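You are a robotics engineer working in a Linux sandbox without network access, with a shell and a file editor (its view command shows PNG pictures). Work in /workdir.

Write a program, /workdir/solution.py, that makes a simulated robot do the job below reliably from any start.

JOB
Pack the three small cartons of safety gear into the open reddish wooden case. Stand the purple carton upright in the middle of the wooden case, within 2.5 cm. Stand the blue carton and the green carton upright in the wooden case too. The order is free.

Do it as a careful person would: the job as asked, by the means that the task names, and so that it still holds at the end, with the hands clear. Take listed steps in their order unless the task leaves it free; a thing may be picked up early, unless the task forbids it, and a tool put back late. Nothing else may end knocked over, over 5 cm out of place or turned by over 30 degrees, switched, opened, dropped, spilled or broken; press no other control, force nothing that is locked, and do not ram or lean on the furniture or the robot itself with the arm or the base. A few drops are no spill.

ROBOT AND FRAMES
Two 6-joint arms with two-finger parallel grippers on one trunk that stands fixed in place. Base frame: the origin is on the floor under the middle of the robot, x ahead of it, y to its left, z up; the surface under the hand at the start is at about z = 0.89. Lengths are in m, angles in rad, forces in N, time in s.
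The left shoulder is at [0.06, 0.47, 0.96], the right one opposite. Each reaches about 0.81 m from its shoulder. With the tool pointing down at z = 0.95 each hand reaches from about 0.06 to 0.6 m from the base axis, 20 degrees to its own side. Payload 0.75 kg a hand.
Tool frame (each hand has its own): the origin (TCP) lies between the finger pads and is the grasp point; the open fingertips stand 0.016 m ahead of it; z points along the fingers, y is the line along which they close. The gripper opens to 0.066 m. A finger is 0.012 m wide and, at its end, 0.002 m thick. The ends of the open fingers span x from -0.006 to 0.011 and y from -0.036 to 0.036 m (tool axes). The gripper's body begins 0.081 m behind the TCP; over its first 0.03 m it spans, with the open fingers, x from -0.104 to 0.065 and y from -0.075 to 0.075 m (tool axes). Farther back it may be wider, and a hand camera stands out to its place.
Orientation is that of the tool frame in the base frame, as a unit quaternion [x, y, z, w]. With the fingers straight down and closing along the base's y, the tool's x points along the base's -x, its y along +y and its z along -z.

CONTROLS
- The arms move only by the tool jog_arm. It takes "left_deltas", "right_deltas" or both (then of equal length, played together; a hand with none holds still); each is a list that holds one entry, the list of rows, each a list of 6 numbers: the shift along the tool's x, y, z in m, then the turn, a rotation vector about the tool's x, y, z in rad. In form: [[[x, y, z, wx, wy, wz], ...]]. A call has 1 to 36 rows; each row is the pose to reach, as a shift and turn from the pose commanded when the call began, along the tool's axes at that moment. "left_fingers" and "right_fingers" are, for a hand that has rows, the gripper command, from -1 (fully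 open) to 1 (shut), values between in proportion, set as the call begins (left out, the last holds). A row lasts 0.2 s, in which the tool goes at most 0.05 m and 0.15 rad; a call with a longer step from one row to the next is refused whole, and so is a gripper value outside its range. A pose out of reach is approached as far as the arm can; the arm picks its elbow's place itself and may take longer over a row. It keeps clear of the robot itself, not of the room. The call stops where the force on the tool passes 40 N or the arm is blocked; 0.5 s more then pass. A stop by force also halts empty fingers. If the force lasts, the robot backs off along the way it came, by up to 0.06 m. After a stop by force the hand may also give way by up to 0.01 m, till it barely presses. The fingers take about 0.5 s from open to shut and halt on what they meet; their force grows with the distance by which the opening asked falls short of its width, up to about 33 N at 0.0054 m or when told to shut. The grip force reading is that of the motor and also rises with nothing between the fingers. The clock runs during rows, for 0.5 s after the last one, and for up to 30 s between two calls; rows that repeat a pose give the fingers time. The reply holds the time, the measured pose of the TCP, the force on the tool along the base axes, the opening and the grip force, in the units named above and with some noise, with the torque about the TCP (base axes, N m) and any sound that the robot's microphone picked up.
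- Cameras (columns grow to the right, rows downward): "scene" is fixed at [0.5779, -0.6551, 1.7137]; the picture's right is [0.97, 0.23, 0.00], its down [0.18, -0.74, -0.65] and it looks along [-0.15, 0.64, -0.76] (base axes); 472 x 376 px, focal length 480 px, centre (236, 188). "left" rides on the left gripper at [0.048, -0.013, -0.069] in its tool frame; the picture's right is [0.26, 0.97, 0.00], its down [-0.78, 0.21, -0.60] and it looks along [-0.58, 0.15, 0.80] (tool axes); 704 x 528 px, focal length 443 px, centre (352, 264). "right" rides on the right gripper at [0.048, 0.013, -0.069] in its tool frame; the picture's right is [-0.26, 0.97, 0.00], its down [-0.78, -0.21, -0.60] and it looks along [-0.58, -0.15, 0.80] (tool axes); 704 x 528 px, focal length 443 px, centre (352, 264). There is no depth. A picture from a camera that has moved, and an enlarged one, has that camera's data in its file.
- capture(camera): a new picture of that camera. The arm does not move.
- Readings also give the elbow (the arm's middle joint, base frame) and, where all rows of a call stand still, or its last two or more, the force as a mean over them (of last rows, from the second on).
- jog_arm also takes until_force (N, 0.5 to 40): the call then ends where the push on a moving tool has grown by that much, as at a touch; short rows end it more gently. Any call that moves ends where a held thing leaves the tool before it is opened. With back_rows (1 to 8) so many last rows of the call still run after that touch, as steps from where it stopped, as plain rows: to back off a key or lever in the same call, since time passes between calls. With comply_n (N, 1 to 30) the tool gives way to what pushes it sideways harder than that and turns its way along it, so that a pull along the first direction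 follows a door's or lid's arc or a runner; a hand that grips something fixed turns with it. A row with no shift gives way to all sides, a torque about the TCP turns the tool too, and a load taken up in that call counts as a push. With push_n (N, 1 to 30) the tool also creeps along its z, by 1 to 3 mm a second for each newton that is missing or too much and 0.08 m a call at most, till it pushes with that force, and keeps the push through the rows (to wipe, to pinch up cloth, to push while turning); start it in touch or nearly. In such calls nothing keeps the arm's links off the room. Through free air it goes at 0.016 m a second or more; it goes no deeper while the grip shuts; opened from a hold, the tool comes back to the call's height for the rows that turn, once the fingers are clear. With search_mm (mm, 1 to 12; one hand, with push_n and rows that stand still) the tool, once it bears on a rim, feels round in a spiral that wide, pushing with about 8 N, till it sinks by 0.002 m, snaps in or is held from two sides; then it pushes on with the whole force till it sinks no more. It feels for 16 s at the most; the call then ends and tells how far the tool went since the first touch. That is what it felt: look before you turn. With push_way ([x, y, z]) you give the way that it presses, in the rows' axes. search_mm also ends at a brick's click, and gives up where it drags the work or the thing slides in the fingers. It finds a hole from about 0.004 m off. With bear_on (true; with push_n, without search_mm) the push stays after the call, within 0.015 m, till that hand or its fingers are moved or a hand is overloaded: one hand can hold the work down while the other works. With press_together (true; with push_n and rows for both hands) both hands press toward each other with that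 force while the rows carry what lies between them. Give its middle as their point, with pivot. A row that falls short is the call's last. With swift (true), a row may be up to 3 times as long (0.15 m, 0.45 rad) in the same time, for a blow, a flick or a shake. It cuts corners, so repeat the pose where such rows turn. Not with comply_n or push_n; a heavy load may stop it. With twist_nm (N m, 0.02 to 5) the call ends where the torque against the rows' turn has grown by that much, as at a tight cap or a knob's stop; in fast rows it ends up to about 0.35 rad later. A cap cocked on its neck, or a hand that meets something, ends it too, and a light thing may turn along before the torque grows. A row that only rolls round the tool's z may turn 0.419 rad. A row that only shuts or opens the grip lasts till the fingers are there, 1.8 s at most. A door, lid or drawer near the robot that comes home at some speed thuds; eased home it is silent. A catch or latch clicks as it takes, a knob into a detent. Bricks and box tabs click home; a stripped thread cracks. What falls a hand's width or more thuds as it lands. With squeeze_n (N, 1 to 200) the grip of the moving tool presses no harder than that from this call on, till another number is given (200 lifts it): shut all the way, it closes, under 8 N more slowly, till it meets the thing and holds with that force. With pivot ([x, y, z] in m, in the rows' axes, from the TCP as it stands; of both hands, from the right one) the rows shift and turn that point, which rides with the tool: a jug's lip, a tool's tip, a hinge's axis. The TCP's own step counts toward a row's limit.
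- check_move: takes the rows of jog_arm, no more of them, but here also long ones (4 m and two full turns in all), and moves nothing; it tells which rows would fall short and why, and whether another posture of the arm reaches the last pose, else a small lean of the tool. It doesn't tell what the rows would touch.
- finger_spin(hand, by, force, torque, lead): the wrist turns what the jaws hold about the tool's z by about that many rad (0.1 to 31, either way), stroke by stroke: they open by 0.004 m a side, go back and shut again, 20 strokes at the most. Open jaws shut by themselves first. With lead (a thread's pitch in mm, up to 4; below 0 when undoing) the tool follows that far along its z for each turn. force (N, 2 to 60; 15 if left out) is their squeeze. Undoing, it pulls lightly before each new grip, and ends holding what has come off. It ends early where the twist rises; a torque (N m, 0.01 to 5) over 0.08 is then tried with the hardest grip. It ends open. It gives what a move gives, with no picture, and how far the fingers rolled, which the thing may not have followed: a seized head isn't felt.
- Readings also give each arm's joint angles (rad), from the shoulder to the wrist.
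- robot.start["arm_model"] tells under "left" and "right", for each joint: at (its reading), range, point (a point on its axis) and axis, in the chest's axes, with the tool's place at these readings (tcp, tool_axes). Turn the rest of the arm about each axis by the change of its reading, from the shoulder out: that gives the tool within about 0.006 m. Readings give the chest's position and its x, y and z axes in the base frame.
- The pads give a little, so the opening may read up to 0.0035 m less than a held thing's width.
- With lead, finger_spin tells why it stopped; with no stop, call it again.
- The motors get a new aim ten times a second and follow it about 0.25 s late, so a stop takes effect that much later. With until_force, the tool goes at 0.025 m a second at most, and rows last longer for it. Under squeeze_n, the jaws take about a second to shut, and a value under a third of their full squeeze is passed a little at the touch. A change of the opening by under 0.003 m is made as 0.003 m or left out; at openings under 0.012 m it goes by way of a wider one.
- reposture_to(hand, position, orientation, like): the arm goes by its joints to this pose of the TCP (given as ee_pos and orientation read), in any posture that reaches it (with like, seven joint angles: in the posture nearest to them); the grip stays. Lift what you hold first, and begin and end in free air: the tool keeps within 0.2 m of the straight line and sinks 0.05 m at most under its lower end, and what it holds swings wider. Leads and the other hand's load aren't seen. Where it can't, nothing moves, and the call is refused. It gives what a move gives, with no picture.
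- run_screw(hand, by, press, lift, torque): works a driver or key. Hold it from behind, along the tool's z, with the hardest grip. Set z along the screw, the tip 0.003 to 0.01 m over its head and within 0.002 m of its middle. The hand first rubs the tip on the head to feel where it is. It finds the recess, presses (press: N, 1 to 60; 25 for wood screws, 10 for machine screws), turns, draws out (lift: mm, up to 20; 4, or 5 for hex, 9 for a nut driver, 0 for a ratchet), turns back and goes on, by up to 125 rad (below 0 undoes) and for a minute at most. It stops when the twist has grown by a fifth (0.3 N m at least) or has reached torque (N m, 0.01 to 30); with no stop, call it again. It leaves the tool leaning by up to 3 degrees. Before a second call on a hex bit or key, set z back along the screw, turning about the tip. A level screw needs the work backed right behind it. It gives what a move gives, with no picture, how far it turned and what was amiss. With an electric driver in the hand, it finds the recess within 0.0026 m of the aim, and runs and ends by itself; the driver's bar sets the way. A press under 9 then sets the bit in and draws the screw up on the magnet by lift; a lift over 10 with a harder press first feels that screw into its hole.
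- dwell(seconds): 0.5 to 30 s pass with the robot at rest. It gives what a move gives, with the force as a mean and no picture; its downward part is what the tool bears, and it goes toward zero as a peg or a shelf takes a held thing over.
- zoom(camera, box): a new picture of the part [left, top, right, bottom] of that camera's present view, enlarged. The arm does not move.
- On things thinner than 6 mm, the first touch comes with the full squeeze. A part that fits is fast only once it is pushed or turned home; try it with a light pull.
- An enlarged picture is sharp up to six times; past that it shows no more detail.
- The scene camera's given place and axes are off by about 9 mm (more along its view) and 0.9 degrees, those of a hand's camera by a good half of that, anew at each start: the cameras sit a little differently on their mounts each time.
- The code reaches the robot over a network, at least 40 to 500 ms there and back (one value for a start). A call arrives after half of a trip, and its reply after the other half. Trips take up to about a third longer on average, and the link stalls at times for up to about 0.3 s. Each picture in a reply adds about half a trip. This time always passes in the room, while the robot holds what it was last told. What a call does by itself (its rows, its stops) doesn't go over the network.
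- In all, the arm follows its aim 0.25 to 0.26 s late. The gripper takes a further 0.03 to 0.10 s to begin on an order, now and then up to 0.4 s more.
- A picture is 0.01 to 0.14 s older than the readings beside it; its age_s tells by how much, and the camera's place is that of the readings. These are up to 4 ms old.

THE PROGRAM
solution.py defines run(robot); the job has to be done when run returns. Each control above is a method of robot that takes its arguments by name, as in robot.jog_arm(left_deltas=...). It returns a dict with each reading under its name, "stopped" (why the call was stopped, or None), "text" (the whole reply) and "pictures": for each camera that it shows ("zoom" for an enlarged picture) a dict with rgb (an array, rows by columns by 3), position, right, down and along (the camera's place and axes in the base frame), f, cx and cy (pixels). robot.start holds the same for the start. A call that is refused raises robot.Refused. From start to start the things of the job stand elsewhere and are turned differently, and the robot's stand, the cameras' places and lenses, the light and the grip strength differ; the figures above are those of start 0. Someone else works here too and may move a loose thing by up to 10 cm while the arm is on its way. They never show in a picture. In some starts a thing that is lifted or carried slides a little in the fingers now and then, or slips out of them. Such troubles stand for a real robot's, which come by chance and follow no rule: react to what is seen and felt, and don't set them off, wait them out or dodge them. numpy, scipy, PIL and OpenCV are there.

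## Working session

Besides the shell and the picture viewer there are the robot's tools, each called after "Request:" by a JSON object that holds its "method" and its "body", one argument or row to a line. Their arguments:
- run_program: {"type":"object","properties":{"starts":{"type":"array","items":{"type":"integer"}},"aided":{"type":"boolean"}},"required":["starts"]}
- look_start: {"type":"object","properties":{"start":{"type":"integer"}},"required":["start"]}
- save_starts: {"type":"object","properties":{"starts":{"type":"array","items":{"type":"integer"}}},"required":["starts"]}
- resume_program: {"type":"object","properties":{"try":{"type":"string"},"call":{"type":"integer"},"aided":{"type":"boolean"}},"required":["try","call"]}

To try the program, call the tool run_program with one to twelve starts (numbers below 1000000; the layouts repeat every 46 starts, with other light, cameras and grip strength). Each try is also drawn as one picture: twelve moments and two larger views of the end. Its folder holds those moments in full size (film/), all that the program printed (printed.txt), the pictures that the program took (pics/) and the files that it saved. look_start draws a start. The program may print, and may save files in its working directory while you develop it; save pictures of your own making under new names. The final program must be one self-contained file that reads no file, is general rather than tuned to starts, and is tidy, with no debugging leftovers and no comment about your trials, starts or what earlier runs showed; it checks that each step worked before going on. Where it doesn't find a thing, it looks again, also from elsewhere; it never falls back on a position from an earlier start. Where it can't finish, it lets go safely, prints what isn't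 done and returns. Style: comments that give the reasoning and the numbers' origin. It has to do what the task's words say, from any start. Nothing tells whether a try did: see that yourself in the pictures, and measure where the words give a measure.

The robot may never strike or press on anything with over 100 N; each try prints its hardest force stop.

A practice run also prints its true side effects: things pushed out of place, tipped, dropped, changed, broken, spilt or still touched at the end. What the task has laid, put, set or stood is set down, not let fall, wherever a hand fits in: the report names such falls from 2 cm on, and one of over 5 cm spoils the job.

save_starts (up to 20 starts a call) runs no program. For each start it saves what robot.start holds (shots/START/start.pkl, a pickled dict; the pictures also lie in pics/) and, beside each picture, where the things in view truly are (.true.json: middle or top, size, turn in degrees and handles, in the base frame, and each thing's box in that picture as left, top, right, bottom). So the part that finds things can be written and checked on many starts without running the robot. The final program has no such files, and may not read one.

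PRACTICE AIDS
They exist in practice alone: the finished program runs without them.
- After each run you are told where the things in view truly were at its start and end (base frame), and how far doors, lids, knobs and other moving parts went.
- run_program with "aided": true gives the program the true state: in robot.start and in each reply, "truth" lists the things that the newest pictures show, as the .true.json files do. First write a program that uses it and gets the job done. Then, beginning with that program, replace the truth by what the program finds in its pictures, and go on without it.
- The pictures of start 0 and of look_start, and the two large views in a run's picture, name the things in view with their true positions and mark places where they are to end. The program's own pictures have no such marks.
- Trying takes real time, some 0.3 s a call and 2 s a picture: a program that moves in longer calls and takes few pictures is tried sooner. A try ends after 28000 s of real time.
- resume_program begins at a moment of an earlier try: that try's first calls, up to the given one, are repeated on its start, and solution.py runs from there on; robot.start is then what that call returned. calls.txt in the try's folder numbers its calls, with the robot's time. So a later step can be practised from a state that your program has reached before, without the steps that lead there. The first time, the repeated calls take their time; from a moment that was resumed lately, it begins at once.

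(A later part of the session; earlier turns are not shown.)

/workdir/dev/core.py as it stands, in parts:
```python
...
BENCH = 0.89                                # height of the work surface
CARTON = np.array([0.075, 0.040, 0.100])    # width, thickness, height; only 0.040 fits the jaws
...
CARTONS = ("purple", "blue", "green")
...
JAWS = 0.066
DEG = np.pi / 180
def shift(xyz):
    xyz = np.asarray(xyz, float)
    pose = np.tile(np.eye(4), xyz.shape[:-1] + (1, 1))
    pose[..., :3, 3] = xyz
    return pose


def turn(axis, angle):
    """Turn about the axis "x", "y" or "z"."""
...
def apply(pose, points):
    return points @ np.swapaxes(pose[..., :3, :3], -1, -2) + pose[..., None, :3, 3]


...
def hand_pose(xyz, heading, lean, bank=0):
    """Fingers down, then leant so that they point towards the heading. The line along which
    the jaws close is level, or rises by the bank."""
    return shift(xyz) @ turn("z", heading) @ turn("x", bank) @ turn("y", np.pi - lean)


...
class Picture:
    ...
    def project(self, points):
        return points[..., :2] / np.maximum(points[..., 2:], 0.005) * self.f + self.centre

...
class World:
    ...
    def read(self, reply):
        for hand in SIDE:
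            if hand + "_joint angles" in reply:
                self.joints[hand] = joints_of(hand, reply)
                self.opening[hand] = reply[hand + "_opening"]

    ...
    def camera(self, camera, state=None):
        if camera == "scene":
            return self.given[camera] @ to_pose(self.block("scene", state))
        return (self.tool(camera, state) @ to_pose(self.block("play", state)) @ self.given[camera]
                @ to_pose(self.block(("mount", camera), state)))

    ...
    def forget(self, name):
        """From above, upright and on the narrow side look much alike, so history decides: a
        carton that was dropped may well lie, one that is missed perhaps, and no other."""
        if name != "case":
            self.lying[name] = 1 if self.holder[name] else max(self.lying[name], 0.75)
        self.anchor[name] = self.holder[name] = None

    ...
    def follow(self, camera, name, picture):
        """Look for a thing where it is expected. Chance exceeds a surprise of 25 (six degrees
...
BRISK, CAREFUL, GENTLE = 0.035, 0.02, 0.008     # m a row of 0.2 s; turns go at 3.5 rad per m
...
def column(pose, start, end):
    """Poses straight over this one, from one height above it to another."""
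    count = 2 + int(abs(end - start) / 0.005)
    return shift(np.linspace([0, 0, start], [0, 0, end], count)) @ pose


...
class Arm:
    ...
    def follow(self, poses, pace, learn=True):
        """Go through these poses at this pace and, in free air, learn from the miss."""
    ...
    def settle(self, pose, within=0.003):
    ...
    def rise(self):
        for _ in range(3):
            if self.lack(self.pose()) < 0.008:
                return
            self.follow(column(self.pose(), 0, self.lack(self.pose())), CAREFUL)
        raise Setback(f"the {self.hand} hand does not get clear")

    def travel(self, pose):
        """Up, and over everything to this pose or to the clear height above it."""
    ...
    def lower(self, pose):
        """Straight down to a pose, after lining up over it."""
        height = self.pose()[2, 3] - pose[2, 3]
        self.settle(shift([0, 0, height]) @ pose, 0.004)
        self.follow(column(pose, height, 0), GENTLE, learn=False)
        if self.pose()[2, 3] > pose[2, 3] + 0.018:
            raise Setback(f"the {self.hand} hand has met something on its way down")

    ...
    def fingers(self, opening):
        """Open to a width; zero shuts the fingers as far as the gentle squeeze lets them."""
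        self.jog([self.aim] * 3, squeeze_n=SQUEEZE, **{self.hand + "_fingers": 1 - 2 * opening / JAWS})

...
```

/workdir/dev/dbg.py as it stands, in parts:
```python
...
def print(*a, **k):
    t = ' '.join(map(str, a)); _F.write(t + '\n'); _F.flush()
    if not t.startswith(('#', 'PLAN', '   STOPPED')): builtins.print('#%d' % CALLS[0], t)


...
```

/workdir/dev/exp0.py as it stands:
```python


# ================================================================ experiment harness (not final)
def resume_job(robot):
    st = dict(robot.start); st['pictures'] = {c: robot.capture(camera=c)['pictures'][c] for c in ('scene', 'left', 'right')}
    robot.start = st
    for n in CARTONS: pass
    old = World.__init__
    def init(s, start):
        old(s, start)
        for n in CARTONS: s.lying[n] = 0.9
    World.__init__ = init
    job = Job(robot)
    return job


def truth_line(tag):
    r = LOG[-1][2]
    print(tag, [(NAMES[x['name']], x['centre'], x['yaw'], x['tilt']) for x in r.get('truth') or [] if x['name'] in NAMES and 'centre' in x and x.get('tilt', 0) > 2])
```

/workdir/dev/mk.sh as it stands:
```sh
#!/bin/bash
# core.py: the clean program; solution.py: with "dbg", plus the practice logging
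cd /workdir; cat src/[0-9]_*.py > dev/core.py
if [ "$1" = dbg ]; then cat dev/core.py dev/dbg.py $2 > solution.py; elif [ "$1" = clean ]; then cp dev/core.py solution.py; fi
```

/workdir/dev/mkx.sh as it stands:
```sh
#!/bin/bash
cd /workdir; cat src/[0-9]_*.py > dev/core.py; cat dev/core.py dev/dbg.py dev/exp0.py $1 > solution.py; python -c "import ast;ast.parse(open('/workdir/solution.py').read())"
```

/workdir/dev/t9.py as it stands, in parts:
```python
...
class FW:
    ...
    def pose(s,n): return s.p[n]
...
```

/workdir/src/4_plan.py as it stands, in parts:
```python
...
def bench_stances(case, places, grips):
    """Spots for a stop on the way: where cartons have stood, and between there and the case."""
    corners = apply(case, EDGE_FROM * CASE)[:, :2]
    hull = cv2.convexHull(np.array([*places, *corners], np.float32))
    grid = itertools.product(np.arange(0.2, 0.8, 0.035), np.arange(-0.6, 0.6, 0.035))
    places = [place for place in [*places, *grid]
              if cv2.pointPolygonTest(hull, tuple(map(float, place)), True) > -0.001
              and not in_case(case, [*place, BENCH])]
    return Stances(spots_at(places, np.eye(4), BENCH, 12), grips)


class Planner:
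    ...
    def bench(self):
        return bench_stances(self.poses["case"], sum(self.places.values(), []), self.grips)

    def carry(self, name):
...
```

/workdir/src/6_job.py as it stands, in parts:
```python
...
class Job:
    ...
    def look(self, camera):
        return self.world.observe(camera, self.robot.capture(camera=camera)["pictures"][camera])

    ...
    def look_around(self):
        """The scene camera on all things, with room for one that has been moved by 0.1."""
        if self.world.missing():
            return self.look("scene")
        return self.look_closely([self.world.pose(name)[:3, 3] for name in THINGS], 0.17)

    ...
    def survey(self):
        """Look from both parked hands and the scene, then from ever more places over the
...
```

```bash
cd /workdir && grep -n "places" dev/src_v3/6_job.py dev/src_v3/4_plan.py dev/src_v2/6_job.py; for s in 36 28 29 30 31 32 33 34 35 41 23 2; do echo "== $s"; grep "PLAN" runs/012_start$s/trace.txt | cut -c1-100; done
```

```text
dev/src_v3/6_job.py:19:        self.places = []                    # where cartons have stood on the bench
dev/src_v3/6_job.py:61:        """Look from both parked hands and the scene, then from ever more places over the
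dev/src_v3/6_job.py:168:            self.places.append(world.pose(name)[:2, 3])
dev/src_v3/6_job.py:246:        move = Planner(self.world, self.places, self.failures).first_move(todo)
dev/src_v3/4_plan.py:91:def spots_at(places, frame, height, count):
dev/src_v3/4_plan.py:92:    """Upright cartons at these places of a frame, each at so many headings."""
dev/src_v3/4_plan.py:94:    spots = (frame @ shift(np.c_[places, np.zeros(len(places))])[:, None] @ yaws).reshape(-1, 4, 4)
dev/src_v3/4_plan.py:103:        places = np.r_[[[0, 0]], np.c_[np.cos(ring), np.sin(ring)] * MIDDLE / 2]
dev/src_v3/4_plan.py:104:        return Stances(spots_at(places, case, FLOOR, 24), grips, np.repeat([0] + [5] * 8, 24))
dev/src_v3/4_plan.py:105:    places = [(x, y) for x in (-0.055, -0.035, 0, 0.035, 0.055)
dev/src_v3/4_plan.py:107:    return Stances(spots_at(places, case, FLOOR, 24), grips)
dev/src_v3/4_plan.py:110:def bench_stances(case, places, grips):
dev/src_v3/4_plan.py:113:    hull = cv2.convexHull(np.array([*places, *corners], np.float32))
dev/src_v3/4_plan.py:115:    places = [place for place in [*places, *grid]
dev/src_v3/4_plan.py:118:    return Stances(spots_at(places, np.eye(4), BENCH, 12), grips)
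dev/src_v3/4_plan.py:125:    def __init__(self, world, places, failures):
dev/src_v3/4_plan.py:126:        self.poses, self.places, self.failures = world.standing(), places, failures
dev/src_v3/4_plan.py:141:        return bench_stances(self.poses["case"], self.places, self.grips)
dev/src_v2/6_job.py:19:        self.places = []                    # where cartons have stood on the bench
dev/src_v2/6_job.py:60:        """Look from both parked hands and the scene, then from ever more places over the
dev/src_v2/6_job.py:163:            self.places.append(world.pose(name)[:2, 3])
dev/src_v2/6_job.py:239:        move = Planner(self.world, self.places).first_move(todo)
== 36
PLAN blue right lean 75 d26 b15 to (-40,-80) cost 0.1/10.4 1.2s
PLAN blue right lean 76 d30 b17 to (-269,-95) cost 0.0/0.2 0.7s
PLAN blue right lean 75 d26 b15 to (-40,-80) cost 0.1/9.3 1.3s
PLAN blue right lean 77 d27 b14 to (-269,-96) cost 0.0/0.2 0.8s
PLAN blue right lean 75 d26 b15 to (-40,-80) cost 0.1/8.9 1.2s
PLAN blue right lean 76 d32 b18 to (-269,-96) cost 0.0/0.2 0.7s
PLAN blue right lean 75 d26 b15 to (-40,-80) cost 0.1/8.7 1.2s
PLAN blue right lean 76 d31 b17 to (-269,-97) cost 0.0/0.2 0.9s
PLAN blue right lean 75 d26 b15 to (-40,-80) cost 0.1/8.5 1.4s
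PLAN blue right lean 77 d27 b15 to (-40,-80) cost 0.0/10.8 0.6s
PLAN purple left lean 60 d40 b15 to (0,0) cost 0.0/5.8 0.5s
PLAN purple left lean 60 d44 b19 to (0,0) cost 0.0/9.9 0.1s
PLAN green left lean 50 d33 b15 to (-40,80) cost 0.0/3.5 0.1s
PLAN green left lean 50 d35 b17 to (-40,80) cost 0.0/5.0 0.1s
PLAN none
PLAN none
== 28
PLAN purple right lean 50 d40 b-0 to (-0,0) cost 0.4/1.0 1.9s
PLAN purple right lean 49 d43 b-1 to (-0,0) cost 0.0/1.7 1.2s
PLAN blue right lean 50 d26 b15 to (40,-60) cost 0.0/5.6 1.2s
PLAN blue right lean 50 d30 b16 to (40,-70) cost 0.0/5.3 0.7s
PLAN green left lean 30 d40 b-0 to (257,-40) cost 0.0/0.0 0.5s
PLAN green left lean 31 d35 b-2 to (262,-75) cost 0.0/0.0 0.8s
PLAN green right lean 30 d33 b15 to (40,80) cost 0.0/2.4 0.2s
PLAN green right lean 29 d33 b12 to (40,80) cost 0.0/2.5 0.2s
PLAN none
PLAN none
== 29
PLAN purple right lean 60 d40 b-0 to (-0,-0) cost 0.0/1.5 2.3s
PLAN purple right lean 60 d47 b4 to (-0,-0) cost 0.0/4.1 1.1s
PLAN blue right lean 50 d33 b15 to (-40,70) cost 0.0/2.2 0.8s
PLAN blue right lean 50 d36 b16 to (-40,60) cost 0.0/2.7 0.4s
PLAN green left lean 40 d33 b15 to (40,-80) cost 0.0/3.2 0.3s
PLAN green left lean 43 d34 b17 to (40,-80) cost 0.0/3.1 0.3s
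PLAN none
PLAN none
== 30
PLAN green left lean 50 d18 b15 to (40,-80) cost 10.6/1.9 3.4s
PLAN green left lean 52 d19 b18 to (-0,-80) cost 0.0/1.2 2.4s
PLAN purple left lean 50 d26 b15 to (-0,0) cost 0.0/5.8 0.8s
PLAN purple left lean 52 d26 b17 to (-0,0) cost 0.0/5.7 0.4s
PLAN blue right lean 30 d40 b-0 to (-30,80) cost 0.0/2.4 0.4s
PLAN blue right lean 28 d37 b1 to (-30,80) cost 0.0/2.9 0.4s
PLAN none
PLAN none
== 31
PLAN purple left lean 50 d40 b-0 to (0,-0) cost 0.3/0.4 2.6s
PLAN purple left lean 50 d46 b0 to (0,-0) cost 0.0/0.7 1.0s
PLAN blue left lean 50 d26 b15 to (-30,-70) cost 1.0/3.1 0.8s
PLAN blue left lean 49 d33 b16 to (40,70) cost 0.0/3.2 0.5s
PLAN green left lean 30 d40 b-0 to (-40,80) cost 0.0/5.8 0.3s
PLAN green left lean 29 d42 b1 to (-40,80) cost 0.0/5.7 0.3s
PLAN none
PLAN none
== 32
PLAN blue right lean 40 d33 b-0 to (-40,-90) cost 0.1/5.7 3.1s
PLAN blue right lean 41 d31 b1 to (-40,-80) cost 0.0/2.0 1.2s
PLAN purple left lean 50 d40 b15 to (0,-0) cost 0.5/2.7 0.8s
PLAN purple left lean 48 d39 b14 to (0,-0) cost 0.0/4.4 0.4s
PLAN green left lean 40 d33 b15 to (20,70) cost 0.0/2.9 0.3s
PLAN green left lean 40 d35 b14 to (20,70) cost 0.0/3.4 0.4s
PLAN none
PLAN none
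== 33
PLAN purple left lean 50 d40 b-0 to (-0,-0) cost 0.0/1.6 2.3s
PLAN purple left lean 51 d44 b4 to (-0,-0) cost 0.0/1.1 0.9s
PLAN blue left lean 50 d33 b15 to (-40,70) cost 0.0/2.1 0.8s
PLAN blue left lean 51 d34 b15 to (-40,70) cost 0.0/2.3 0.8s
PLAN green left lean 30 d33 b15 to (40,80) cost 0.0/6.6 0.3s
PLAN green left lean 30 d36 b17 to (40,80) cost 0.0/7.7 0.3s
PLAN none
PLAN none
== 34
PLAN purple left lean 15 d40 b-0 to (-0,-0) cost 0.0/0.0 10.0s
PLAN purple left lean 15 d40 b1 to (-0,-0) cost 0.0/0.0 3.9s
PLAN green left lean 15 d33 b15 to (30,80) cost 0.5/1.7 3.5s
PLAN green left lean 16 d46 b17 to (-40,80) cost 0.0/2.9 1.6s
PLAN blue right lean 30 d40 b15 to (-40,-70) cost 0.1/4.7 1.4s
PLAN blue right lean 29 d45 b14 to (-40,-70) cost 0.0/5.4 1.1s
PLAN none
PLAN none
== 35
PLAN purple right lean 60 d40 b15 to (-12,0) cost 0.0/12.2 1.0s
PLAN purple right lean 60 d39 b15 to (-12,0) cost 0.0/11.0 0.5s
PLAN blue right lean 40 d33 b15 to (-30,-70) cost 1.0/3.3 0.4s
PLAN blue right lean 39 d37 b16 to (-30,-70) cost 0.0/4.2 0.6s
PLAN green left lean 60 d26 b15 to (-40,80) cost 0.1/4.4 0.5s
PLAN green left lean 59 d30 b17 to (-40,80) cost 0.0/7.3 0.1s
PLAN none
PLAN none
== 41
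PLAN purple left lean 60 d40 b15 to (-13,0) cost 10.1/3.4 1.1s
PLAN purple left lean 60 d42 b18 to (-9,-9) cost 0.0/4.0 0.9s
PLAN blue right lean 40 d40 b15 to (30,-80) cost 0.3/4.4 0.9s
PLAN blue right lean 40 d44 b15 to (30,-80) cost 0.0/4.7 0.3s
PLAN green left lean 50 d33 b15 to (-40,-80) cost 0.2/6.2 0.2s
PLAN green left lean 50 d35 b16 to (-40,-80) cost 0.0/7.0 0.2s
PLAN none
PLAN none
== 23
PLAN blue right lean 75 d26 b15 to (-40,-80) cost 8.1/9.6 3.7s
PLAN blue right lean 75 d26 b16 to (-40,-80) cost 0.0/8.6 0.9s
PLAN purple left lean 30 d40 b-0 to (0,-0) cost 0.0/0.7 1.0s
PLAN purple left lean 30 d45 b1 to (0,-0) cost 0.0/0.5 0.5s
PLAN green left lean 30 d40 b-0 to (30,70) cost 0.0/1.9 0.5s
PLAN green left lean 30 d43 b1 to (30,70) cost 0.0/1.6 0.5s
PLAN none
PLAN none
== 2
PLAN purple right lean 60 d40 b15 to (-12,0) cost 25.0/3.7 2.9s
PLAN purple right lean 59 d39 b14 to (-12,0) cost 0.0/4.4 1.1s
PLAN green left lean 30 d26 b-0 to (-30,80) cost 1.1/3.2 1.1s
PLAN green left lean 30 d24 b-1 to (-30,80) cost 0.0/3.2 0.6s
PLAN blue right lean 40 d33 b15 to (-30,-70) cost 0.7/2.1 0.3s
PLAN none
```

```bash
cd /workdir && python - <<'E'
p='src/4_plan.py'; s=open(p).read()
s=s.replace('''        return bench_stances(self.poses["case"], sum(self.places.values(), []), self.grips)
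''','''        places = sum(self.places.values(), [self.poses[name][:2, 3] for name in self.sources])
        return bench_stances(self.poses["case"], places, self.grips)
''')
s=s.replace('"""Spots for a stop on the way: where cartons have stood, and between there and the case."""','"""Spots for a stop on the way: where cartons stand or stood, and between there and the case."""')
open(p,'w').write(s)
E
bash dev/mk.sh dbg; python dev/t9.py 36 38 39 40 42 43 44 45 22 2 23 30 41 35
```

```text
36 39.2 pL l60 d33 b15 (0,0) 0.0/5.4 | bL l75 d26 b15 (40,60) 0.1/13.0 | gL l50 d33 b15 (40,-80) 0.0/4.6 3.4s
38 9.0 pL l30 d40 b-0 (0,-0) 0.0/0.0 | gL l15 d40 b15 (-40,-70) 0.5/1.3 | bR l40 d33 b-0 (40,80) 0.1/3.6 8.7s
39 14.5 pR l40 d33 b15 (0,0) 1.5/0.9 | bR l30 d33 b15 (40,80) 0.0/2.3 | gL l40 d33 b-0 (40,-80) 0.1/3.8 5.8s
40 26.7 pR l60 d33 b-0 (-0,0) 0.3/1.0 | bR l50 d33 b15 (40,70) 0.0/2.4 | gL l0 d40 b-0 (257,346) 0.0/0.0 STAGE | gR l50 d33 b-0 (-40,80) 0.2/7.2 5.9s
42 20.1 pR l40 d40 b15 (0,0) 0.7/0.2 | gL l30 d40 b-0 (-151,-246) 0.0/0.1 STAGE | gR l30 d40 b15 (-40,-70) 0.0/1.4 | bR l30 d40 b-0 (40,-80) 0.0/6.1 6.9s
43 no case
44 10.7 pR l30 d40 b-0 (0,0) 0.0/0.1 | bR l15 d40 b15 (-40,-70) 0.0/1.4 | gR l40 d33 b-0 (40,-80) 0.0/5.8 7.5s
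45 20.5 pL l30 d26 b15 (0,0) 5.6/0.2 | gL l60 d33 b-0 (40,-70) 0.6/4.3 | bR l40 d33 b-0 (-30,70) 0.1/2.2 11.2s
22 15.0 pL l60 d33 b-0 (0,0) 0.3/1.8 | bR l30 d40 b15 (-30,-80) 0.0/1.4 | gL l50 d26 b15 (30,70) 0.0/2.2 6.1s
2 46.7 pR l75 d40 b15 (193,-14) 15.8/1.2 STAGE | pL l50 d40 b-0 (0,0) 2.3/0.7 | gL l40 d26 b15 (-40,-70) 3.4/1.0 | bR l40 d33 b-0 (40,80) 0.6/3.2 8.5s
23 17.0 pL l40 d40 b-0 (-0,-0) 0.1/0.0 | gL l30 d33 b15 (40,70) 0.0/1.2 | bR l15 d40 b-0 (-272,-124) 0.0/0.0 STAGE | bL l30 d33 b15 (-40,80) 0.1/3.4 8.7s
30 33.5 gL l50 d18 b15 (10,-90) 10.5/2.5 | pL l50 d26 b15 (-0,0) 0.0/3.1 | bR l30 d40 b-0 (30,80) 0.0/2.0 6.1s
41 33.5 pL l60 d40 b15 (13,0) 10.0/3.2 | bR l40 d40 b-0 (-30,80) 0.3/2.5 | gL l50 d33 b15 (40,80) 0.2/5.3 4.9s
35 37.9 pR l60 d40 b15 (-13,0) 0.0/11.8 | bR l40 d26 b15 (-30,-80) 0.7/2.9 | gL l50 d26 b15 (-40,80) 0.1/6.1 5.3s
```

Request:
{"method": "run_program", "body": {
  "starts": [37,38,39,40,42,43,44,45,22,82,48,69],
  "aided": true
}}

```text
start 37: the program ran to its end; ended at 157 s after 128 calls; force stops 0; side effects: none; picture: runs/016_start37/film.png
truly, at the start (base frame, m): box of mask filters middle [0.361, 0.177, 0.94], turned 90.0 degrees; cherry box top [0.728, 0.165, 0.9], turned 79.0 degrees; box of nitrile gloves middle [0.495, -0.026, 0.94], turned 178.0 degrees; box of lens wipes middle [0.495, 0.203, 0.94], turned 87.0 degrees
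truly, at the end (base frame, m): box of mask filters middle [0.728, 0.164, 0.95], turned 154.0 degrees; cherry box top [0.728, 0.165, 0.9], turned 79.0 degrees; box of nitrile gloves middle [0.658, 0.224, 0.95], turned 138.0 degrees; box of lens wipes middle [0.652, 0.142, 0.95], turned 154.0 degrees; wrench middle [0.439, -0.68, 0.893], turned 20.0 degrees
#128 All cartons are packed.

start 38: the program ran to its end; ended at 173 s after 120 calls; force stops 0; side effects: none; picture: runs/016_start38/film.png
truly, at the start (base frame, m): box of mask filters middle [0.353, -0.055, 0.94], turned 90.0 degrees; cherry box top [0.537, 0.077, 0.9], turned -162.0 degrees; box of nitrile gloves middle [0.395, -0.195, 0.94], turned -117.0 degrees; box of lens wipes middle [0.351, 0.145, 0.94], turned 74.0 degrees; cherry box middle [0.537, 0.077, 0.925], turned -162.0 degrees
truly, at the end (base frame, m): box of mask filters middle [0.535, 0.076, 0.95], turned 168.0 degrees; cherry box top [0.537, 0.077, 0.9], turned -162.0 degrees; box of nitrile gloves middle [0.52, 0.0, 0.95], turned -163.0 degrees; box of lens wipes middle [0.554, 0.163, 0.95], turned -57.0 degrees; sanding blank middle [0.503, 0.57, 0.905], turned 70.0 degrees; hex bolt middle [0.447, 0.698, 0.898], turned 40.0 degrees
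#120 All cartons are packed.

start 39: the program ran to its end; ended at 141 s after 125 calls; force stops 0; side effects: none; picture: runs/016_start39/film.png
truly, at the start (base frame, m): box of mask filters middle [0.304, -0.012, 0.94], turned 90.0 degrees; cherry box top [0.602, -0.05, 0.9], turned 180.0 degrees; box of nitrile gloves middle [0.373, -0.152, 0.94], turned -89.0 degrees; box of lens wipes middle [0.373, 0.083, 0.94], turned -70.0 degrees; cherry box middle [0.602, -0.05, 0.925], turned 180.0 degrees
truly, at the end (base frame, m): box of mask filters middle [0.59, -0.048, 0.95], turned 0.0 degrees; cherry box top [0.602, -0.05, 0.9], turned 179.0 degrees; box of nitrile gloves middle [0.611, -0.12, 0.95], turned -151.0 degrees; box of lens wipes middle [0.574, 0.029, 0.95], turned -16.0 degrees; sanding blank middle [0.59, 0.581, 0.905], turned 70.0 degrees
#125 All cartons are packed.

start 40: the program ran to its end; ended at 315 s after 281 calls; force stops 0; side effects: none; picture: runs/016_start40/film.png
truly, at the start (base frame, m): box of mask filters middle [0.426, -0.155, 0.94], turned 90.0 degrees; cherry box top [0.722, -0.19, 0.9], turned 80.0 degrees; box of nitrile gloves middle [0.38, -0.327, 0.94], turned 116.0 degrees; box of lens wipes middle [0.426, 0.123, 0.94], turned -20.0 degrees; cherry box middle [0.722, -0.19, 0.925], turned 80.0 degrees
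truly, at the end (base frame, m): box of mask filters middle [0.722, -0.187, 0.95], turned 6.0 degrees; cherry box top [0.722, -0.19, 0.9], turned 80.0 degrees; box of nitrile gloves middle [0.637, -0.213, 0.95], turned -160.0 degrees; box of lens wipes middle [0.661, -0.136, 0.95], turned -175.0 degrees; sanding blank middle [0.64, 0.453, 0.905], turned 70.0 degrees
#64 The green carton has slid by 0.041 m; it is set down to be taken anew.
#184 The blue carton has slid by 0.032 m; it is set down to be taken anew.
#219 The blue carton has slid by 0.044 m; it is set down to be taken anew.
#281 All cartons are packed.

start 42: the program ran to its end; ended at 217 s after 162 calls; force stops 0; side effects: none; picture: runs/016_start42/film.png
truly, at the start (base frame, m): box of mask filters middle [0.35, -0.252, 0.94], turned 90.0 degrees; cherry box top [0.668, -0.169, 0.9], turned -89.0 degrees; box of nitrile gloves middle [0.394, -0.346, 0.94], turned 82.0 degrees; box of lens wipes middle [0.419, -0.022, 0.94], turned -38.0 degrees; hex bolt middle [0.397, 0.648, 0.898], turned 40.0 degrees; sanding blank middle [0.59, 0.39, 0.905], turned 70.0 degrees; hex nut middle [0.686, 0.426, 0.899], turned 1.0 degrees; hex nut middle [0.719, 0.429, 0.899], turned -1.0 degrees; cherry box middle [0.668, -0.169, 0.925], turned -89.0 degrees; screw tray middle [0.73, 0.45, 0.905], turned 4.0 degrees; hex nut middle [0.75, 0.425, 0.898], turned 2.0 degrees
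truly, at the end (base frame, m): box of mask filters middle [0.666, -0.167, 0.95], turned -148.0 degrees; box of nitrile gloves middle [0.589, -0.209, 0.95], turned 47.0 degrees; box of lens wipes middle [0.595, -0.128, 0.95], turned -164.0 degrees; hex bolt middle [0.397, 0.648, 0.898], turned 40.0 degrees; sanding blank middle [0.59, 0.39, 0.905], turned 70.0 degrees
#162 All cartons are packed.

start 43: the program ran to its end; ended at 204 s after 171 calls; force stops 0; side effects: none; picture: runs/016_start43/film.png
truly, at the start (base frame, m): box of mask filters middle [0.561, 0.007, 0.94], turned 90.0 degrees; cherry box top [0.701, 0.207, 0.9], turned 179.0 degrees; box of nitrile gloves middle [0.378, 0.013, 0.94], turned -67.0 degrees; box of lens wipes middle [0.384, 0.327, 0.94], turned 132.0 degrees
truly, at the end (base frame, m): box of mask filters middle [0.696, 0.201, 0.95], turned -179.0 degrees; box of nitrile gloves middle [0.676, 0.275, 0.95], turned -31.0 degrees; box of lens wipes middle [0.662, 0.132, 0.95], turned 179.0 degrees; hex bolt middle [0.447, 0.648, 0.898], turned 40.0 degrees
#171 All cartons are packed.

start 44: the program ran to its end; ended at 301 s after 201 calls; force stops 0; side effects: none; picture: runs/016_start44/film.png
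truly, at the start (base frame, m): box of mask filters middle [0.313, -0.226, 0.94], turned 90.0 degrees; cherry box top [0.671, -0.321, 0.9], turned -88.0 degrees; box of nitrile gloves middle [0.457, -0.359, 0.94], turned 71.0 degrees; box of lens wipes middle [0.414, -0.043, 0.94], turned -5.0 degrees; hex bolt middle [0.397, 0.448, 0.898], turned 40.0 degrees; cedar offcut middle [0.298, 0.65, 0.899], turned 87.0 degrees; sanding blank middle [0.622, 0.32, 0.905], turned 70.0 degrees; hex nut middle [0.718, 0.356, 0.899], turned 1.0 degrees; cherry box middle [0.671, -0.321, 0.925], turned -88.0 degrees; hex nut middle [0.751, 0.359, 0.899], turned -1.0 degrees; screw tray middle [0.762, 0.38, 0.905], turned 4.0 degrees
truly, at the end (base frame, m): box of mask filters middle [0.673, -0.319, 0.95], turned 18.0 degrees; cherry box top [0.671, -0.321, 0.9], turned -88.0 degrees; box of nitrile gloves middle [0.598, -0.283, 0.95], turned 17.0 degrees; box of lens wipes middle [0.593, -0.366, 0.95], turned 92.0 degrees; hex bolt middle [0.397, 0.448, 0.898], turned 40.0 degrees; sanding blank middle [0.622, 0.32, 0.905], turned 70.0 degrees
truly, parts that move: tailstock crank turns from 0 (shut) to 1440 (open) degrees: 0 at the start, 0 to 0 on the way, 0 at the end
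#24 The purple carton has slid by 0.033 m; it is set down to be taken anew.
#60 The purple carton has slid by 0.042 m; it is set down to be taken anew.
#201 All cartons are packed.

start 45: the program ran to its end; ended at 152 s after 118 calls; force stops 0; side effects: none; picture: runs/016_start45/film.png
truly, at the start (base frame, m): box of mask filters middle [0.354, 0.001, 0.94], turned 90.0 degrees; cherry box top [0.539, 0.04, 0.9], turned 89.0 degrees; box of nitrile gloves middle [0.463, -0.131, 0.94], turned -171.0 degrees; box of lens wipes middle [0.424, 0.202, 0.94], turned 108.0 degrees; cherry box middle [0.539, 0.04, 0.925], turned 89.0 degrees
truly, at the end (base frame, m): box of mask filters middle [0.538, 0.042, 0.95], turned 134.0 degrees; cherry box top [0.539, 0.04, 0.9], turned 89.0 degrees; box of nitrile gloves middle [0.467, 0.013, 0.95], turned -136.0 degrees; box of lens wipes middle [0.611, 0.07, 0.95], turned 119.0 degrees
#118 All cartons are packed.

start 22: the program ran to its end; ended at 163 s after 144 calls; force stops 0; side effects: none; picture: runs/016_start22/film.png
truly, at the start (base frame, m): box of mask filters middle [0.294, -0.063, 0.94], turned 90.0 degrees; cherry box top [0.577, -0.04, 0.9], turned 5.0 degrees; box of nitrile gloves middle [0.378, -0.109, 0.94], turned -136.0 degrees; box of lens wipes middle [0.414, 0.18, 0.94], turned 76.0 degrees; cherry box middle [0.577, -0.04, 0.925], turned 5.0 degrees
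truly, at the end (base frame, m): box of mask filters middle [0.578, -0.04, 0.95], turned 126.0 degrees; cherry box top [0.577, -0.04, 0.9], turned 5.0 degrees; box of nitrile gloves middle [0.553, -0.119, 0.95], turned 169.0 degrees; box of lens wipes middle [0.531, 0.033, 0.95], turned -175.0 degrees; wrench middle [0.389, -0.73, 0.893], turned 20.0 degrees
#107 Trying anew: the way to the green carton's spot is not as planned
#144 All cartons are packed.

start 82: the program ran to its end; ended at 154 s after 128 calls; force stops 0; side effects: none; picture: runs/016_start82/film.png
truly, at the start (base frame, m): box of mask filters middle [0.375, 0.143, 0.94], turned 90.0 degrees; cherry box top [0.693, 0.081, 0.9], turned -167.0 degrees; box of nitrile gloves middle [0.427, -0.101, 0.94], turned 89.0 degrees; box of lens wipes middle [0.281, 0.062, 0.94], turned -177.0 degrees; cherry box middle [0.693, 0.081, 0.925], turned -167.0 degrees
truly, at the end (base frame, m): box of mask filters middle [0.694, 0.082, 0.95], turned 133.0 degrees; cherry box top [0.693, 0.081, 0.9], turned -167.0 degrees; box of nitrile gloves middle [0.704, 0.167, 0.95], turned 121.0 degrees; box of lens wipes middle [0.637, 0.15, 0.95], turned 148.0 degrees; sanding blank middle [0.59, 0.585, 0.905], turned 70.0 degrees
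#128 All cartons are packed.

start 48: the program ran to its end; ended at 229 s after 160 calls; force stops 0; side effects: none; picture: runs/016_start48/film.png
truly, at the start (base frame, m): box of mask filters middle [0.353, 0.04, 0.94], turned 90.0 degrees; cherry box top [0.595, 0.016, 0.9], turned -159.0 degrees; box of nitrile gloves middle [0.484, -0.228, 0.94], turned -160.0 degrees; box of lens wipes middle [0.41, 0.06, 0.94], turned 90.0 degrees; cherry box middle [0.595, 0.016, 0.925], turned -159.0 degrees
truly, at the end (base frame, m): box of mask filters middle [0.596, 0.017, 0.95], turned -39.0 degrees; cherry box top [0.595, 0.016, 0.9], turned -159.0 degrees; box of nitrile gloves middle [0.586, -0.07, 0.95], turned -159.0 degrees; box of lens wipes middle [0.606, 0.095, 0.95], turned 126.0 degrees; wrench middle [0.389, -0.68, 0.893], turned 20.0 degrees; sanding blank middle [0.59, 0.51, 0.905], turned 70.0 degrees
#160 All cartons are packed.

start 69: the program ran to its end; ended at 191 s after 141 calls; force stops 0; side effects: box nitrile gloves tipped; box nitrile gloves was dropped, not set down; picture: runs/016_start69/film.png
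truly, at the start (base frame, m): box of mask filters middle [0.291, 0.131, 0.94], turned 90.0 degrees; cherry box top [0.612, 0.145, 0.9], turned 23.0 degrees; box of nitrile gloves middle [0.413, -0.08, 0.94], turned -156.0 degrees; box of lens wipes middle [0.32, 0.303, 0.94], turned -59.0 degrees; cherry box middle [0.612, 0.145, 0.925], turned 23.0 degrees
truly, at the end (base frame, m): box of mask filters middle [0.612, 0.145, 0.95], turned 144.0 degrees; cherry box top [0.612, 0.145, 0.9], turned 23.0 degrees; box of nitrile gloves middle [0.467, -0.116, 0.91], turned -111.0 degrees; box of lens wipes middle [0.626, 0.215, 0.95], turned -52.0 degrees
#61 The blue carton has slid by 0.044 m; it is set down to be taken anew.
#94 Trying anew: the right arm was stopped in row 9 (right hand): the held thing left the tool; the commanded pose is now the measured one
#141 Not done: blue not packed.
```

```bash
cd /workdir && sed -n '44,125p' runs/016_start69/trace.txt | cut -c1-190
```

```text
#41 look scene: C(-2,3,-0;0) P(-2,3,0;-1) B(-2,2,0;-0) G(-2,2,0;0)  cal lr 0.1s
#42 look left: C(-2,3,-0;0) P(-1,3,0;-1) b(-1,2,0;-0) g(-2,2,0;0)  cal lr 0.1s
PLAN blue right lean 15 d40 b-0 to (-272,-125) cost 0.0/0.0 2.5s
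#43   l t66 n60 to [ 280  380 1150] miss [-0.7 -1.  -0.3] 0.8deg F[ 9 -2  9] open 65.8 q4 84
#44   r t69 n60 to [ 370  -96 1070] miss [-1.8 -0.5 -0.4] 0.7deg F[-13 -16 -10] open 66.1 q4 96
#45   r t70 fingers 66 -> 66.1 force 0.1
#46 look scene: C(-2,3,-0;0) P(-1,3,0;-1) B(-1,2,0;-0) G(-2,2,0;0)  cal lr 0.1s
#47 look right: C(-2,2,-1;0) P(-2,2,0;-0) B(-2,1,0;-0) g(-2,2,0;0)  cal lr 0.2s
#48   r t72 n60 to [ 411  -79 1042] miss [ 3.2 -2.8 -4.8] 1.1deg F[0 1 6] open 66.1 q4 82
#49 look scene: C(-2,2,-1;0) P(-2,2,0;-0) B(-2,1,0;-0) G(-2,2,0;0)  cal lr 0.1s
#50 look right: C(-2,2,-1;0) P(-2,2,0;-0) B(-2,1,0;-0) g(-3,1,0;0)  cal lr 0.2s
#51   r t74 n1 to [ 411  -79 1038] miss [ 0.7  0.  -0.3] 0.3deg F[16 19  7] open 66.1 q4 81
#52   r t75 n4 to [ 411  -79 1025] miss [-0.8 -0.2 -0.6] 0.3deg F[17 18  6] open 66.1 q4 78 nl
#53 look right: C(-2,1,-1;0) P(-2,2,0;-1) B(-2,1,0;-0) g(-3,1,0;0)  cal lr 0.2s
#54   r t76 fingers 66 -> 66.1 force 0.2
#55   r t79 n17 to [411 -79 950] miss [-1.4 -0.1 -1.8] 0.5deg F[2 1 6] open 66.1 q4 64 nl
#56 look right: c(-2,1,-1;0) p(-2,2,0;-1) B(-2,1,0;-0) g(-3,1,-0;0)  cal lr 0.2s
#57   r t82 fingers 0 -> 38.6 force 14.6
#58   r t85 n30 to [ 409  -79 1090] miss [-2.4  2.7  2.7] 1.1deg F[-12 -14  -9] open 38.6 q4 92
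#59 look left: C(-2,1,-1;0) P(-3,2,0;-0) B*[-2,-2,l17](-2,-1,2;1) G(-3,1,-0;0)  cal lr 0.2s
#60 look scene: C(-2,1,-1;0) P(-3,2,0;-0) B*[-3,-2,l17](-2,0,2;1) G(-3,1,0;0)  cal lr 0.1s
#61 look right: C(-3,2,-1;0) p(-3,2,0;-0) B*[-3,-4,l16](-3,1,0;1) g(-3,2,-0;0)  cal lr 0.2s
The blue carton has slid by 0.044 m; it is set down to be taken anew.
PLAN blue right lean 16 d-4 b3 to (-271,-125) cost 0.0/0.0 1.1s
#62   r t89 n9 to [ 406  -76 1131] miss [-0.1 -1.3 -1.4] 0.3deg F[15 17  9] open 38.6 q4 87
#63   r t92 n60 to [ 408  -77 1133] miss [ 0.1 -0.9  2.4] 0.7deg F[18 20 14] open 38.6 q4 87
#64 look left: C(-3,2,-1;0) P(-3,2,0;-0) B*[-4,-3,l17](-3,1,2;-0) G(-3,2,-0;0)  cal lr 0.2s
#65 look scene: C(-3,2,-1;0) P(-3,2,0;-0) B*[-4,-3,l17](-4,1,2;-0) G(-3,2,-0;0)  cal lr 0.1s
#66 look right: c(-3,2,-1;0) p(-3,2,0;-0) B*[-3,-4,l16](-4,1,1;-0) G(-3,2,0;0)  cal lr 0.2s
#67   r t96 n25 to [ 408  -77 1019] miss [ 1.3  0.4 -1.4] 0.4deg F[17 18  5] open 38.6 q4 73 nl
#68 look left: C(-3,2,-1;0) P(-3,2,0;-0) B*[-3,-4,l17](-3,1,0;-0) G(-3,2,-0;0)  cal lr 0.2s
#69 look scene: C(-3,2,-1;0) P(-3,2,0;-0) B*[-3,-4,l16](-3,1,0;-0) G(-3,2,-0;0)  cal lr 0.1s
#70 look right: C(-3,2,-1;0) P(-3,2,0;-0) B*[-3,-4,l16](-3,1,0;-0) g(-3,2,-0;0)  cal lr 0.2s
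#71   r t99 n4 to [ 408  -77 1006] miss [0.6 1.8 1.3] 0.4deg F[15 15  4] open 38.6 q4 71 nl
#72   r t100 n1 to [ 408  -77 1000] miss [1.  0.9 0.2] 0.2deg F[14 17  3] open 38.6 q4 69 nl
#73   r t101 n1 to [408 -77 993] miss [ 0.9 -0.3  1. ] 0.2deg F[15 16  4] open 38.6 q4 68 nl
#74   r t102 n1 to [408 -77 986] miss [2.  0.5 7.3] 0.9deg F[ 5  3 13] open 38.6 q4 67 nl
#75   r t103 n1 to [408 -77 992] miss [-1.2  0.7  2.5] 0.1deg F[-13 -14  -6] open 38.6 q4 68 nl
#76   r t105 fingers 66 -> 65.8 force 0.1
#77   r t106 n11 to [ 407  -77 1043] miss [-0.3 -0.9 -0.2] 0.4deg F[-12 -13  -8] open 65.8 q4 78
#78   r t108 n60 to [ 386 -120 1070] miss [2.9 0.6 1.3] 1.1deg F[12 14  5] open 65.8 q4 89
#79 look scene: C(-3,2,-1;0) P(-3,2,0;-0) B(-2,2,0;0) G(-3,2,-0;0)  cal lr 0.1s
#80 look right: C(-3,2,-1;0) P(-3,2,0;-1) B(-2,2,-0;0) g(-3,2,-0;0)  cal lr 0.2s
PLAN blue right lean 15 d40 b-0 to (-271,-124) cost 0.0/0.0 2.5s
#81   r t112 n60 to [ 386 -113 1070] miss [-2.1 -2.6  2.6] 0.2deg F[-14 -15 -10] open 65.8 q4 95
#82   r t114 fingers 66 -> 65.8 force 0.0
#83 look scene: C(-3,2,-1;0) P(-3,2,0;-1) B(-2,2,-0;0) G(-3,2,-0;0)  cal lr 0.1s
#84 look right: C(-3,2,-1;0) P(-3,2,0;-1) B(-2,2,-0;0) g(-3,2,-0;0)  cal lr 0.2s
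#85   r t116 n60 to [ 409  -74 1042] miss [ 0.4  0.1 -1.8] 0.4deg F[0 0 6] open 65.8 q4 80
#86 look scene: C(-3,2,-1;0) P(-3,2,0;-1) B(-2,2,-0;0) G(-3,2,-0;0)  cal lr 0.1s
#87 look right: C(-3,2,-1;0) P(-3,2,0;-1) B(-2,2,-0;0) g(-3,2,-0;0)  cal lr 0.2s
#88   r t118 n5 to [ 409  -74 1025] miss [-0.4  2.6 -5. ] 0.4deg F[19 17  5] open 65.8 q4 76 nl
#89 look right: C(-3,2,-1;0) P(-3,2,0;-1) B(-2,2,0;0) g(-3,2,-0;0)  cal lr 0.2s
#90   r t119 fingers 66 -> 65.8 force 0.0
#91   r t122 n16 to [409 -74 950] miss [0.6 1.3 2.8] 0.4deg F[1 2 6] open 65.8 q4 63 nl
#92 look right: C(-3,2,-1;0) p(-3,2,0;-1) B(-2,2,0;0) g(-3,2,-0;0)  cal lr 0.2s
#93   r t125 fingers 0 -> 38.6 force 14.7
   STOPPED stopped in row 9 (right hand): the held thing left the tool; the commanded pose is now the measured one
Trying anew: the right arm was stopped in row 9 (right hand): the held thing left the tool; the commanded pose is now the measured one
#95   r t131 fingers 55 -> 54.9 force 0.1
#97   r t135 n60 to [ 280 -380 1150] miss [ 1.7  0.7 -3.6] 1.3deg F[9 2 6] open 54.9 q4 84
#98   r t137 fingers 66 -> 65.8 force 0.0
#99 look left: C<609,147,924> P(-3,2,0;-1) B(-3,-1,-0;-10)LYING G(-3,2,-0;0)  cal lr 0.4s
#100 look right: C<609,147,924> P(-3,2,0;-1) B(-3,1,0;-18)LYING g(-3,2,-0;0)  cal lr 0.1s
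#101 look scene: C<609,147,924> P(-3,2,0;-1) B(-2,1,0;77)LYING G(-3,2,-0;0)  cal lr 0.1s
PLAN green left lean 30 d40 b15 to (40,70) cost 0.0/1.2 2.7s
#102   l t143 n60 to [ 286  356 1070] miss [-1.2  0.2 -1.4] 0.6deg F[1 0 6] open 65.8 q4 83
#103   l t145 fingers 66 -> 65.8 force 0.0
#104 look scene: C(-3,2,-1;0) P(-3,2,0;-1) B(-2,1,0;-65)LYING G(-3,2,-0;0)  cal lr 0.1s
#105 look left: C(-3,2,-1;0) P(-3,2,0;-1) B(-2,1,0;-19)LYING G(-3,2,-0;0)  cal lr 0.2s
#106   l t147 n60 to [ 309  318 1043] miss [-1.2  0.   0.7] 0.3deg F[13 -6  6] open 65.8 q4 60
#107 look scene: C(-3,2,-1;0) P(-3,2,0;-1) B(-2,1,0;-16)LYING G(-3,2,-0;0)  cal lr 0.1s
#108 look left: C(-3,2,-1;0) P(-3,2,0;-1) B(-2,1,0;-32)LYING G(-3,2,-0;0)  cal lr 0.2s
#109   l t149 n5 to [ 309  318 1025] miss [ 1.1 -0.1 -2. ] 0.6deg F[0 0 8] open 65.8 q4 56 nl
#110 look left: C(-3,2,-1;0) P(-3,2,0;-1) B(-2,1,0;-33)LYING G(-3,2,-0;0)  cal lr 0.2s
#111   l t151 fingers 66 -> 65.8 force 0.1
#112   l t154 n16 to [309 318 950] miss [-0.3  0.3 -2.5] 0.4deg F[1 2 8] open 65.8 q4 41 nl
#113 look left: c(-3,2,-1;0) p(-3,2,0;-1) B(-2,1,0;-35)LYING G(-3,2,-0;0)  cal lr 0.1s
#114   l t157 fingers 0 -> 38.6 force 14.0
#115   l t159 n30 to [ 309  317 1089] miss [1.6 0.5 1.1] 0.3deg F[ 3  0 -9] open 38.6 q4 69
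#116 look right: C(-3,2,-1;0) P(-3,2,0;-1) B(-2,1,0;-37)LYING g*[-15,44,l30]?(-3,2,-1;-0)  cal lr 0.2s
#117 look scene: C(-3,2,-1;0) P(-3,2,0;-1) B(-2,1,0;-41)LYING G*[-15,44,l30](-3,2,-0;-0)  cal lr 0.1s
```

View /workdir/runs/016_start69/film.png

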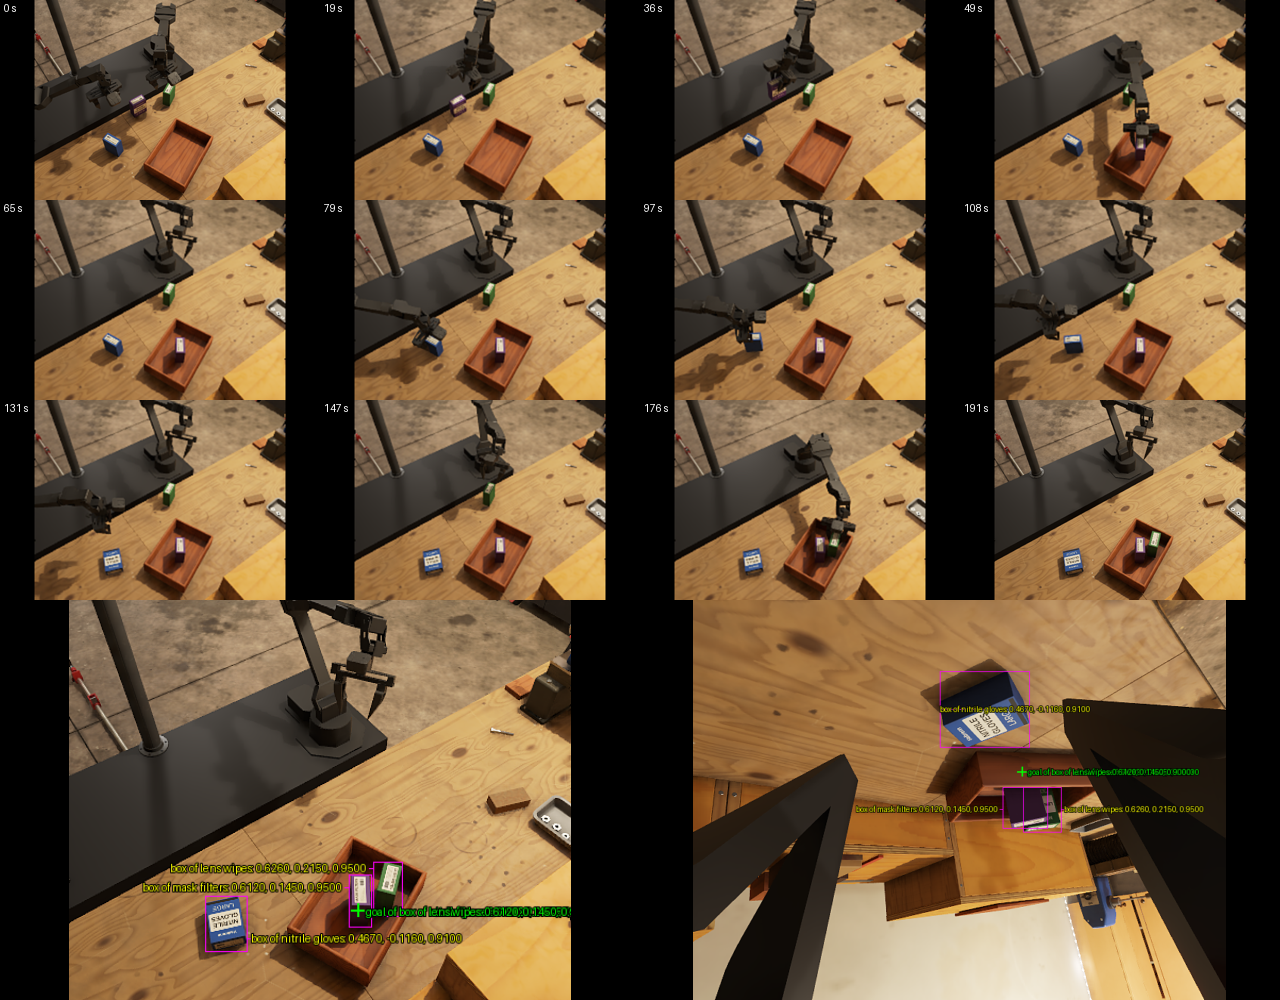

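```bash
cd /workdir && cat > dev/exp2.py <<'E'

def ZB(job, p):
    u = job.frame.project(apply(inv(job.world.camera('scene')), np.array([p])))[0]
    return [int(max(u[0] - 70, 0)), int(max(u[1] - 70, 0)), int(min(u[0] + 70, 472)), int(min(u[1] + 45, 376))]

def _run(robot):
    job = resume_job(robot); W = job.world; job.survey()
    name = next(n for n in CARTONS if abs(W.pose(n)[2, 2]) < .5)
    for hand, want, lean, h, slide in VARIANTS:
        arm = job.arms[hand]
        def frame():
            P = W.pose(name)
            k, s = max(itertools.product(range(3), (1, -1)), key=lambda e: e[1] * P[:2, e[0]] @ want)
            o = P[:3, k] * s
            edge = P[:3, 3] + o * CARTON[k] / 2; edge[2] = BENCH
            return shift(edge) @ turn('z', np.arctan2(o[1], o[0])), CARTON[k]
        def tool(th, s, F=None, up=0):
            F, w = F or frame()
            p = apply(turn('y', th * DEG), np.array([[-w, 0, h]]))[0] + [s, 0, up]
            return F @ hand_pose(p, 0, lean * DEG) @ shift([0.0022, 0, -0.0164])
        arm.travel(tool(0, -0.015)); arm.fingers(JAWS); job.look_around(); job.look(hand)
        arm.lower(tool(0, -0.015, up=0.04)); job.look(hand); job.look_around(); arm.fingers(0.03)
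        arm.lower(tool(0, -0.015)); arm.settle(tool(0, -0.015), 0.002)
        F = frame()
        path = [(0, -0.015), (0, 0.005)] + [(th, 0.005 + slide * min(th / 30, 1)) for th in (5, 10, 20, 30, 40, 50, 60, 70, 80, 88)]
        print('VARIANT', hand, want, lean, h, slide)
        for a, b in zip(path[:-1], path[1:]):
            arm.follow(np.array([tool(*x, F) for x in np.linspace(a, b, 5)]), 0.006, learn=False)
            d = (inv(F[0]) @ arm.pose() @ shift([-0.0022, 0, 0.0164]))[:3, 3] * 1e3
            robot.zoom(camera='scene', box=ZB(job, W.pose(name)[:3, 3])); truth_line('to %s tip at %s' % (np.round(b, 3).tolist(), d))
        arm.follow(column(arm.pose(), 0, 0.04), GENTLE, learn=False)
        arm.rise(); W.forget(name); job.survey(); truth_line('end')
        if abs(W.pose(name)[2, 2]) > .5: break

VARIANTS = [('right', (-0.3, 1), 35, 0.030, 0.025)]
E
bash dev/mkx.sh dev/exp2.py
```

```text
(no output)
```

Request:
{"method": "resume_program", "body": {
  "try": "012_start2",
  "call": 112,
  "aided": true
}}

```text
start 2: the program ran to its end; ended at 175 s after 46 calls; force stops 0; side effects: box nitrile gloves tipped; picture: runs/017_start2/film.png
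truly, at the start (base frame, m): box of mask filters middle [0.353, 0.04, 0.94], turned 90.0 degrees; cherry box top [0.595, 0.016, 0.9], turned -159.0 degrees; box of nitrile gloves middle [0.484, -0.228, 0.94], turned -160.0 degrees; box of lens wipes middle [0.41, 0.06, 0.94], turned 90.0 degrees; cherry box middle [0.595, 0.016, 0.925], turned -159.0 degrees
truly, at the end (base frame, m): box of mask filters middle [0.582, 0.014, 0.95], turned 21.0 degrees; box of nitrile gloves middle [0.432, -0.131, 0.91], turned 176.0 degrees; box of lens wipes middle [0.539, 0.08, 0.95], turned 172.0 degrees; sanding blank middle [0.59, 0.51, 0.905], turned 70.0 degrees; wrench middle [0.389, -0.68, 0.893], turned 20.0 degrees
#18 VARIANT right (-0.3, 1) 35 0.03 0.025
#20 to [0.0, 0.005] tip at [-96.1  -1.1  29.7] [('blue', [0.431, -0.139, 0.91], 176.0, 90)]
#22 to [5.0, 0.009] tip at [-88.6  -0.8  38.9] [('blue', [0.432, -0.131, 0.91], 176.0, 90)]
#24 to [10.0, 0.013] tip at [-80.6  -1.6  47.4] [('blue', [0.432, -0.131, 0.91], 176.0, 90)]
#26 to [20.0, 0.022] tip at [-63.1  -1.3  61.9] [('blue', [0.432, -0.131, 0.91], 176.0, 90)]
#28 to [30.0, 0.03] tip at [-42.6  -0.6  75.2] [('blue', [0.432, -0.131, 0.91], 176.0, 90)]
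#30 to [40.0, 0.03] tip at [-28.3  -1.1  87.1] [('blue', [0.432, -0.131, 0.91], 176.0, 90)]
#32 to [50.0, 0.03] tip at [-12.8  -2.1  96.8] [('blue', [0.432, -0.131, 0.91], 176.0, 90)]
#34 to [60.0, 0.03] tip at [  5.3  -1.4 102.1] [('blue', [0.432, -0.131, 0.91], 176.0, 90)]
#36 to [70.0, 0.03] tip at [ 22.2  -1.6 104.6] [('blue', [0.432, -0.131, 0.91], 176.0, 90)]
#38 to [80.0, 0.03] tip at [ 40.3  -1.4 105.1] [('blue', [0.432, -0.131, 0.91], 176.0, 90)]
#40 to [88.0, 0.03] tip at [ 55.1  -1.8 102.2] [('blue', [0.432, -0.131, 0.91], 176.0, 90)]
#46 end [('blue', [0.432, -0.131, 0.91], 176.0, 90)]
```

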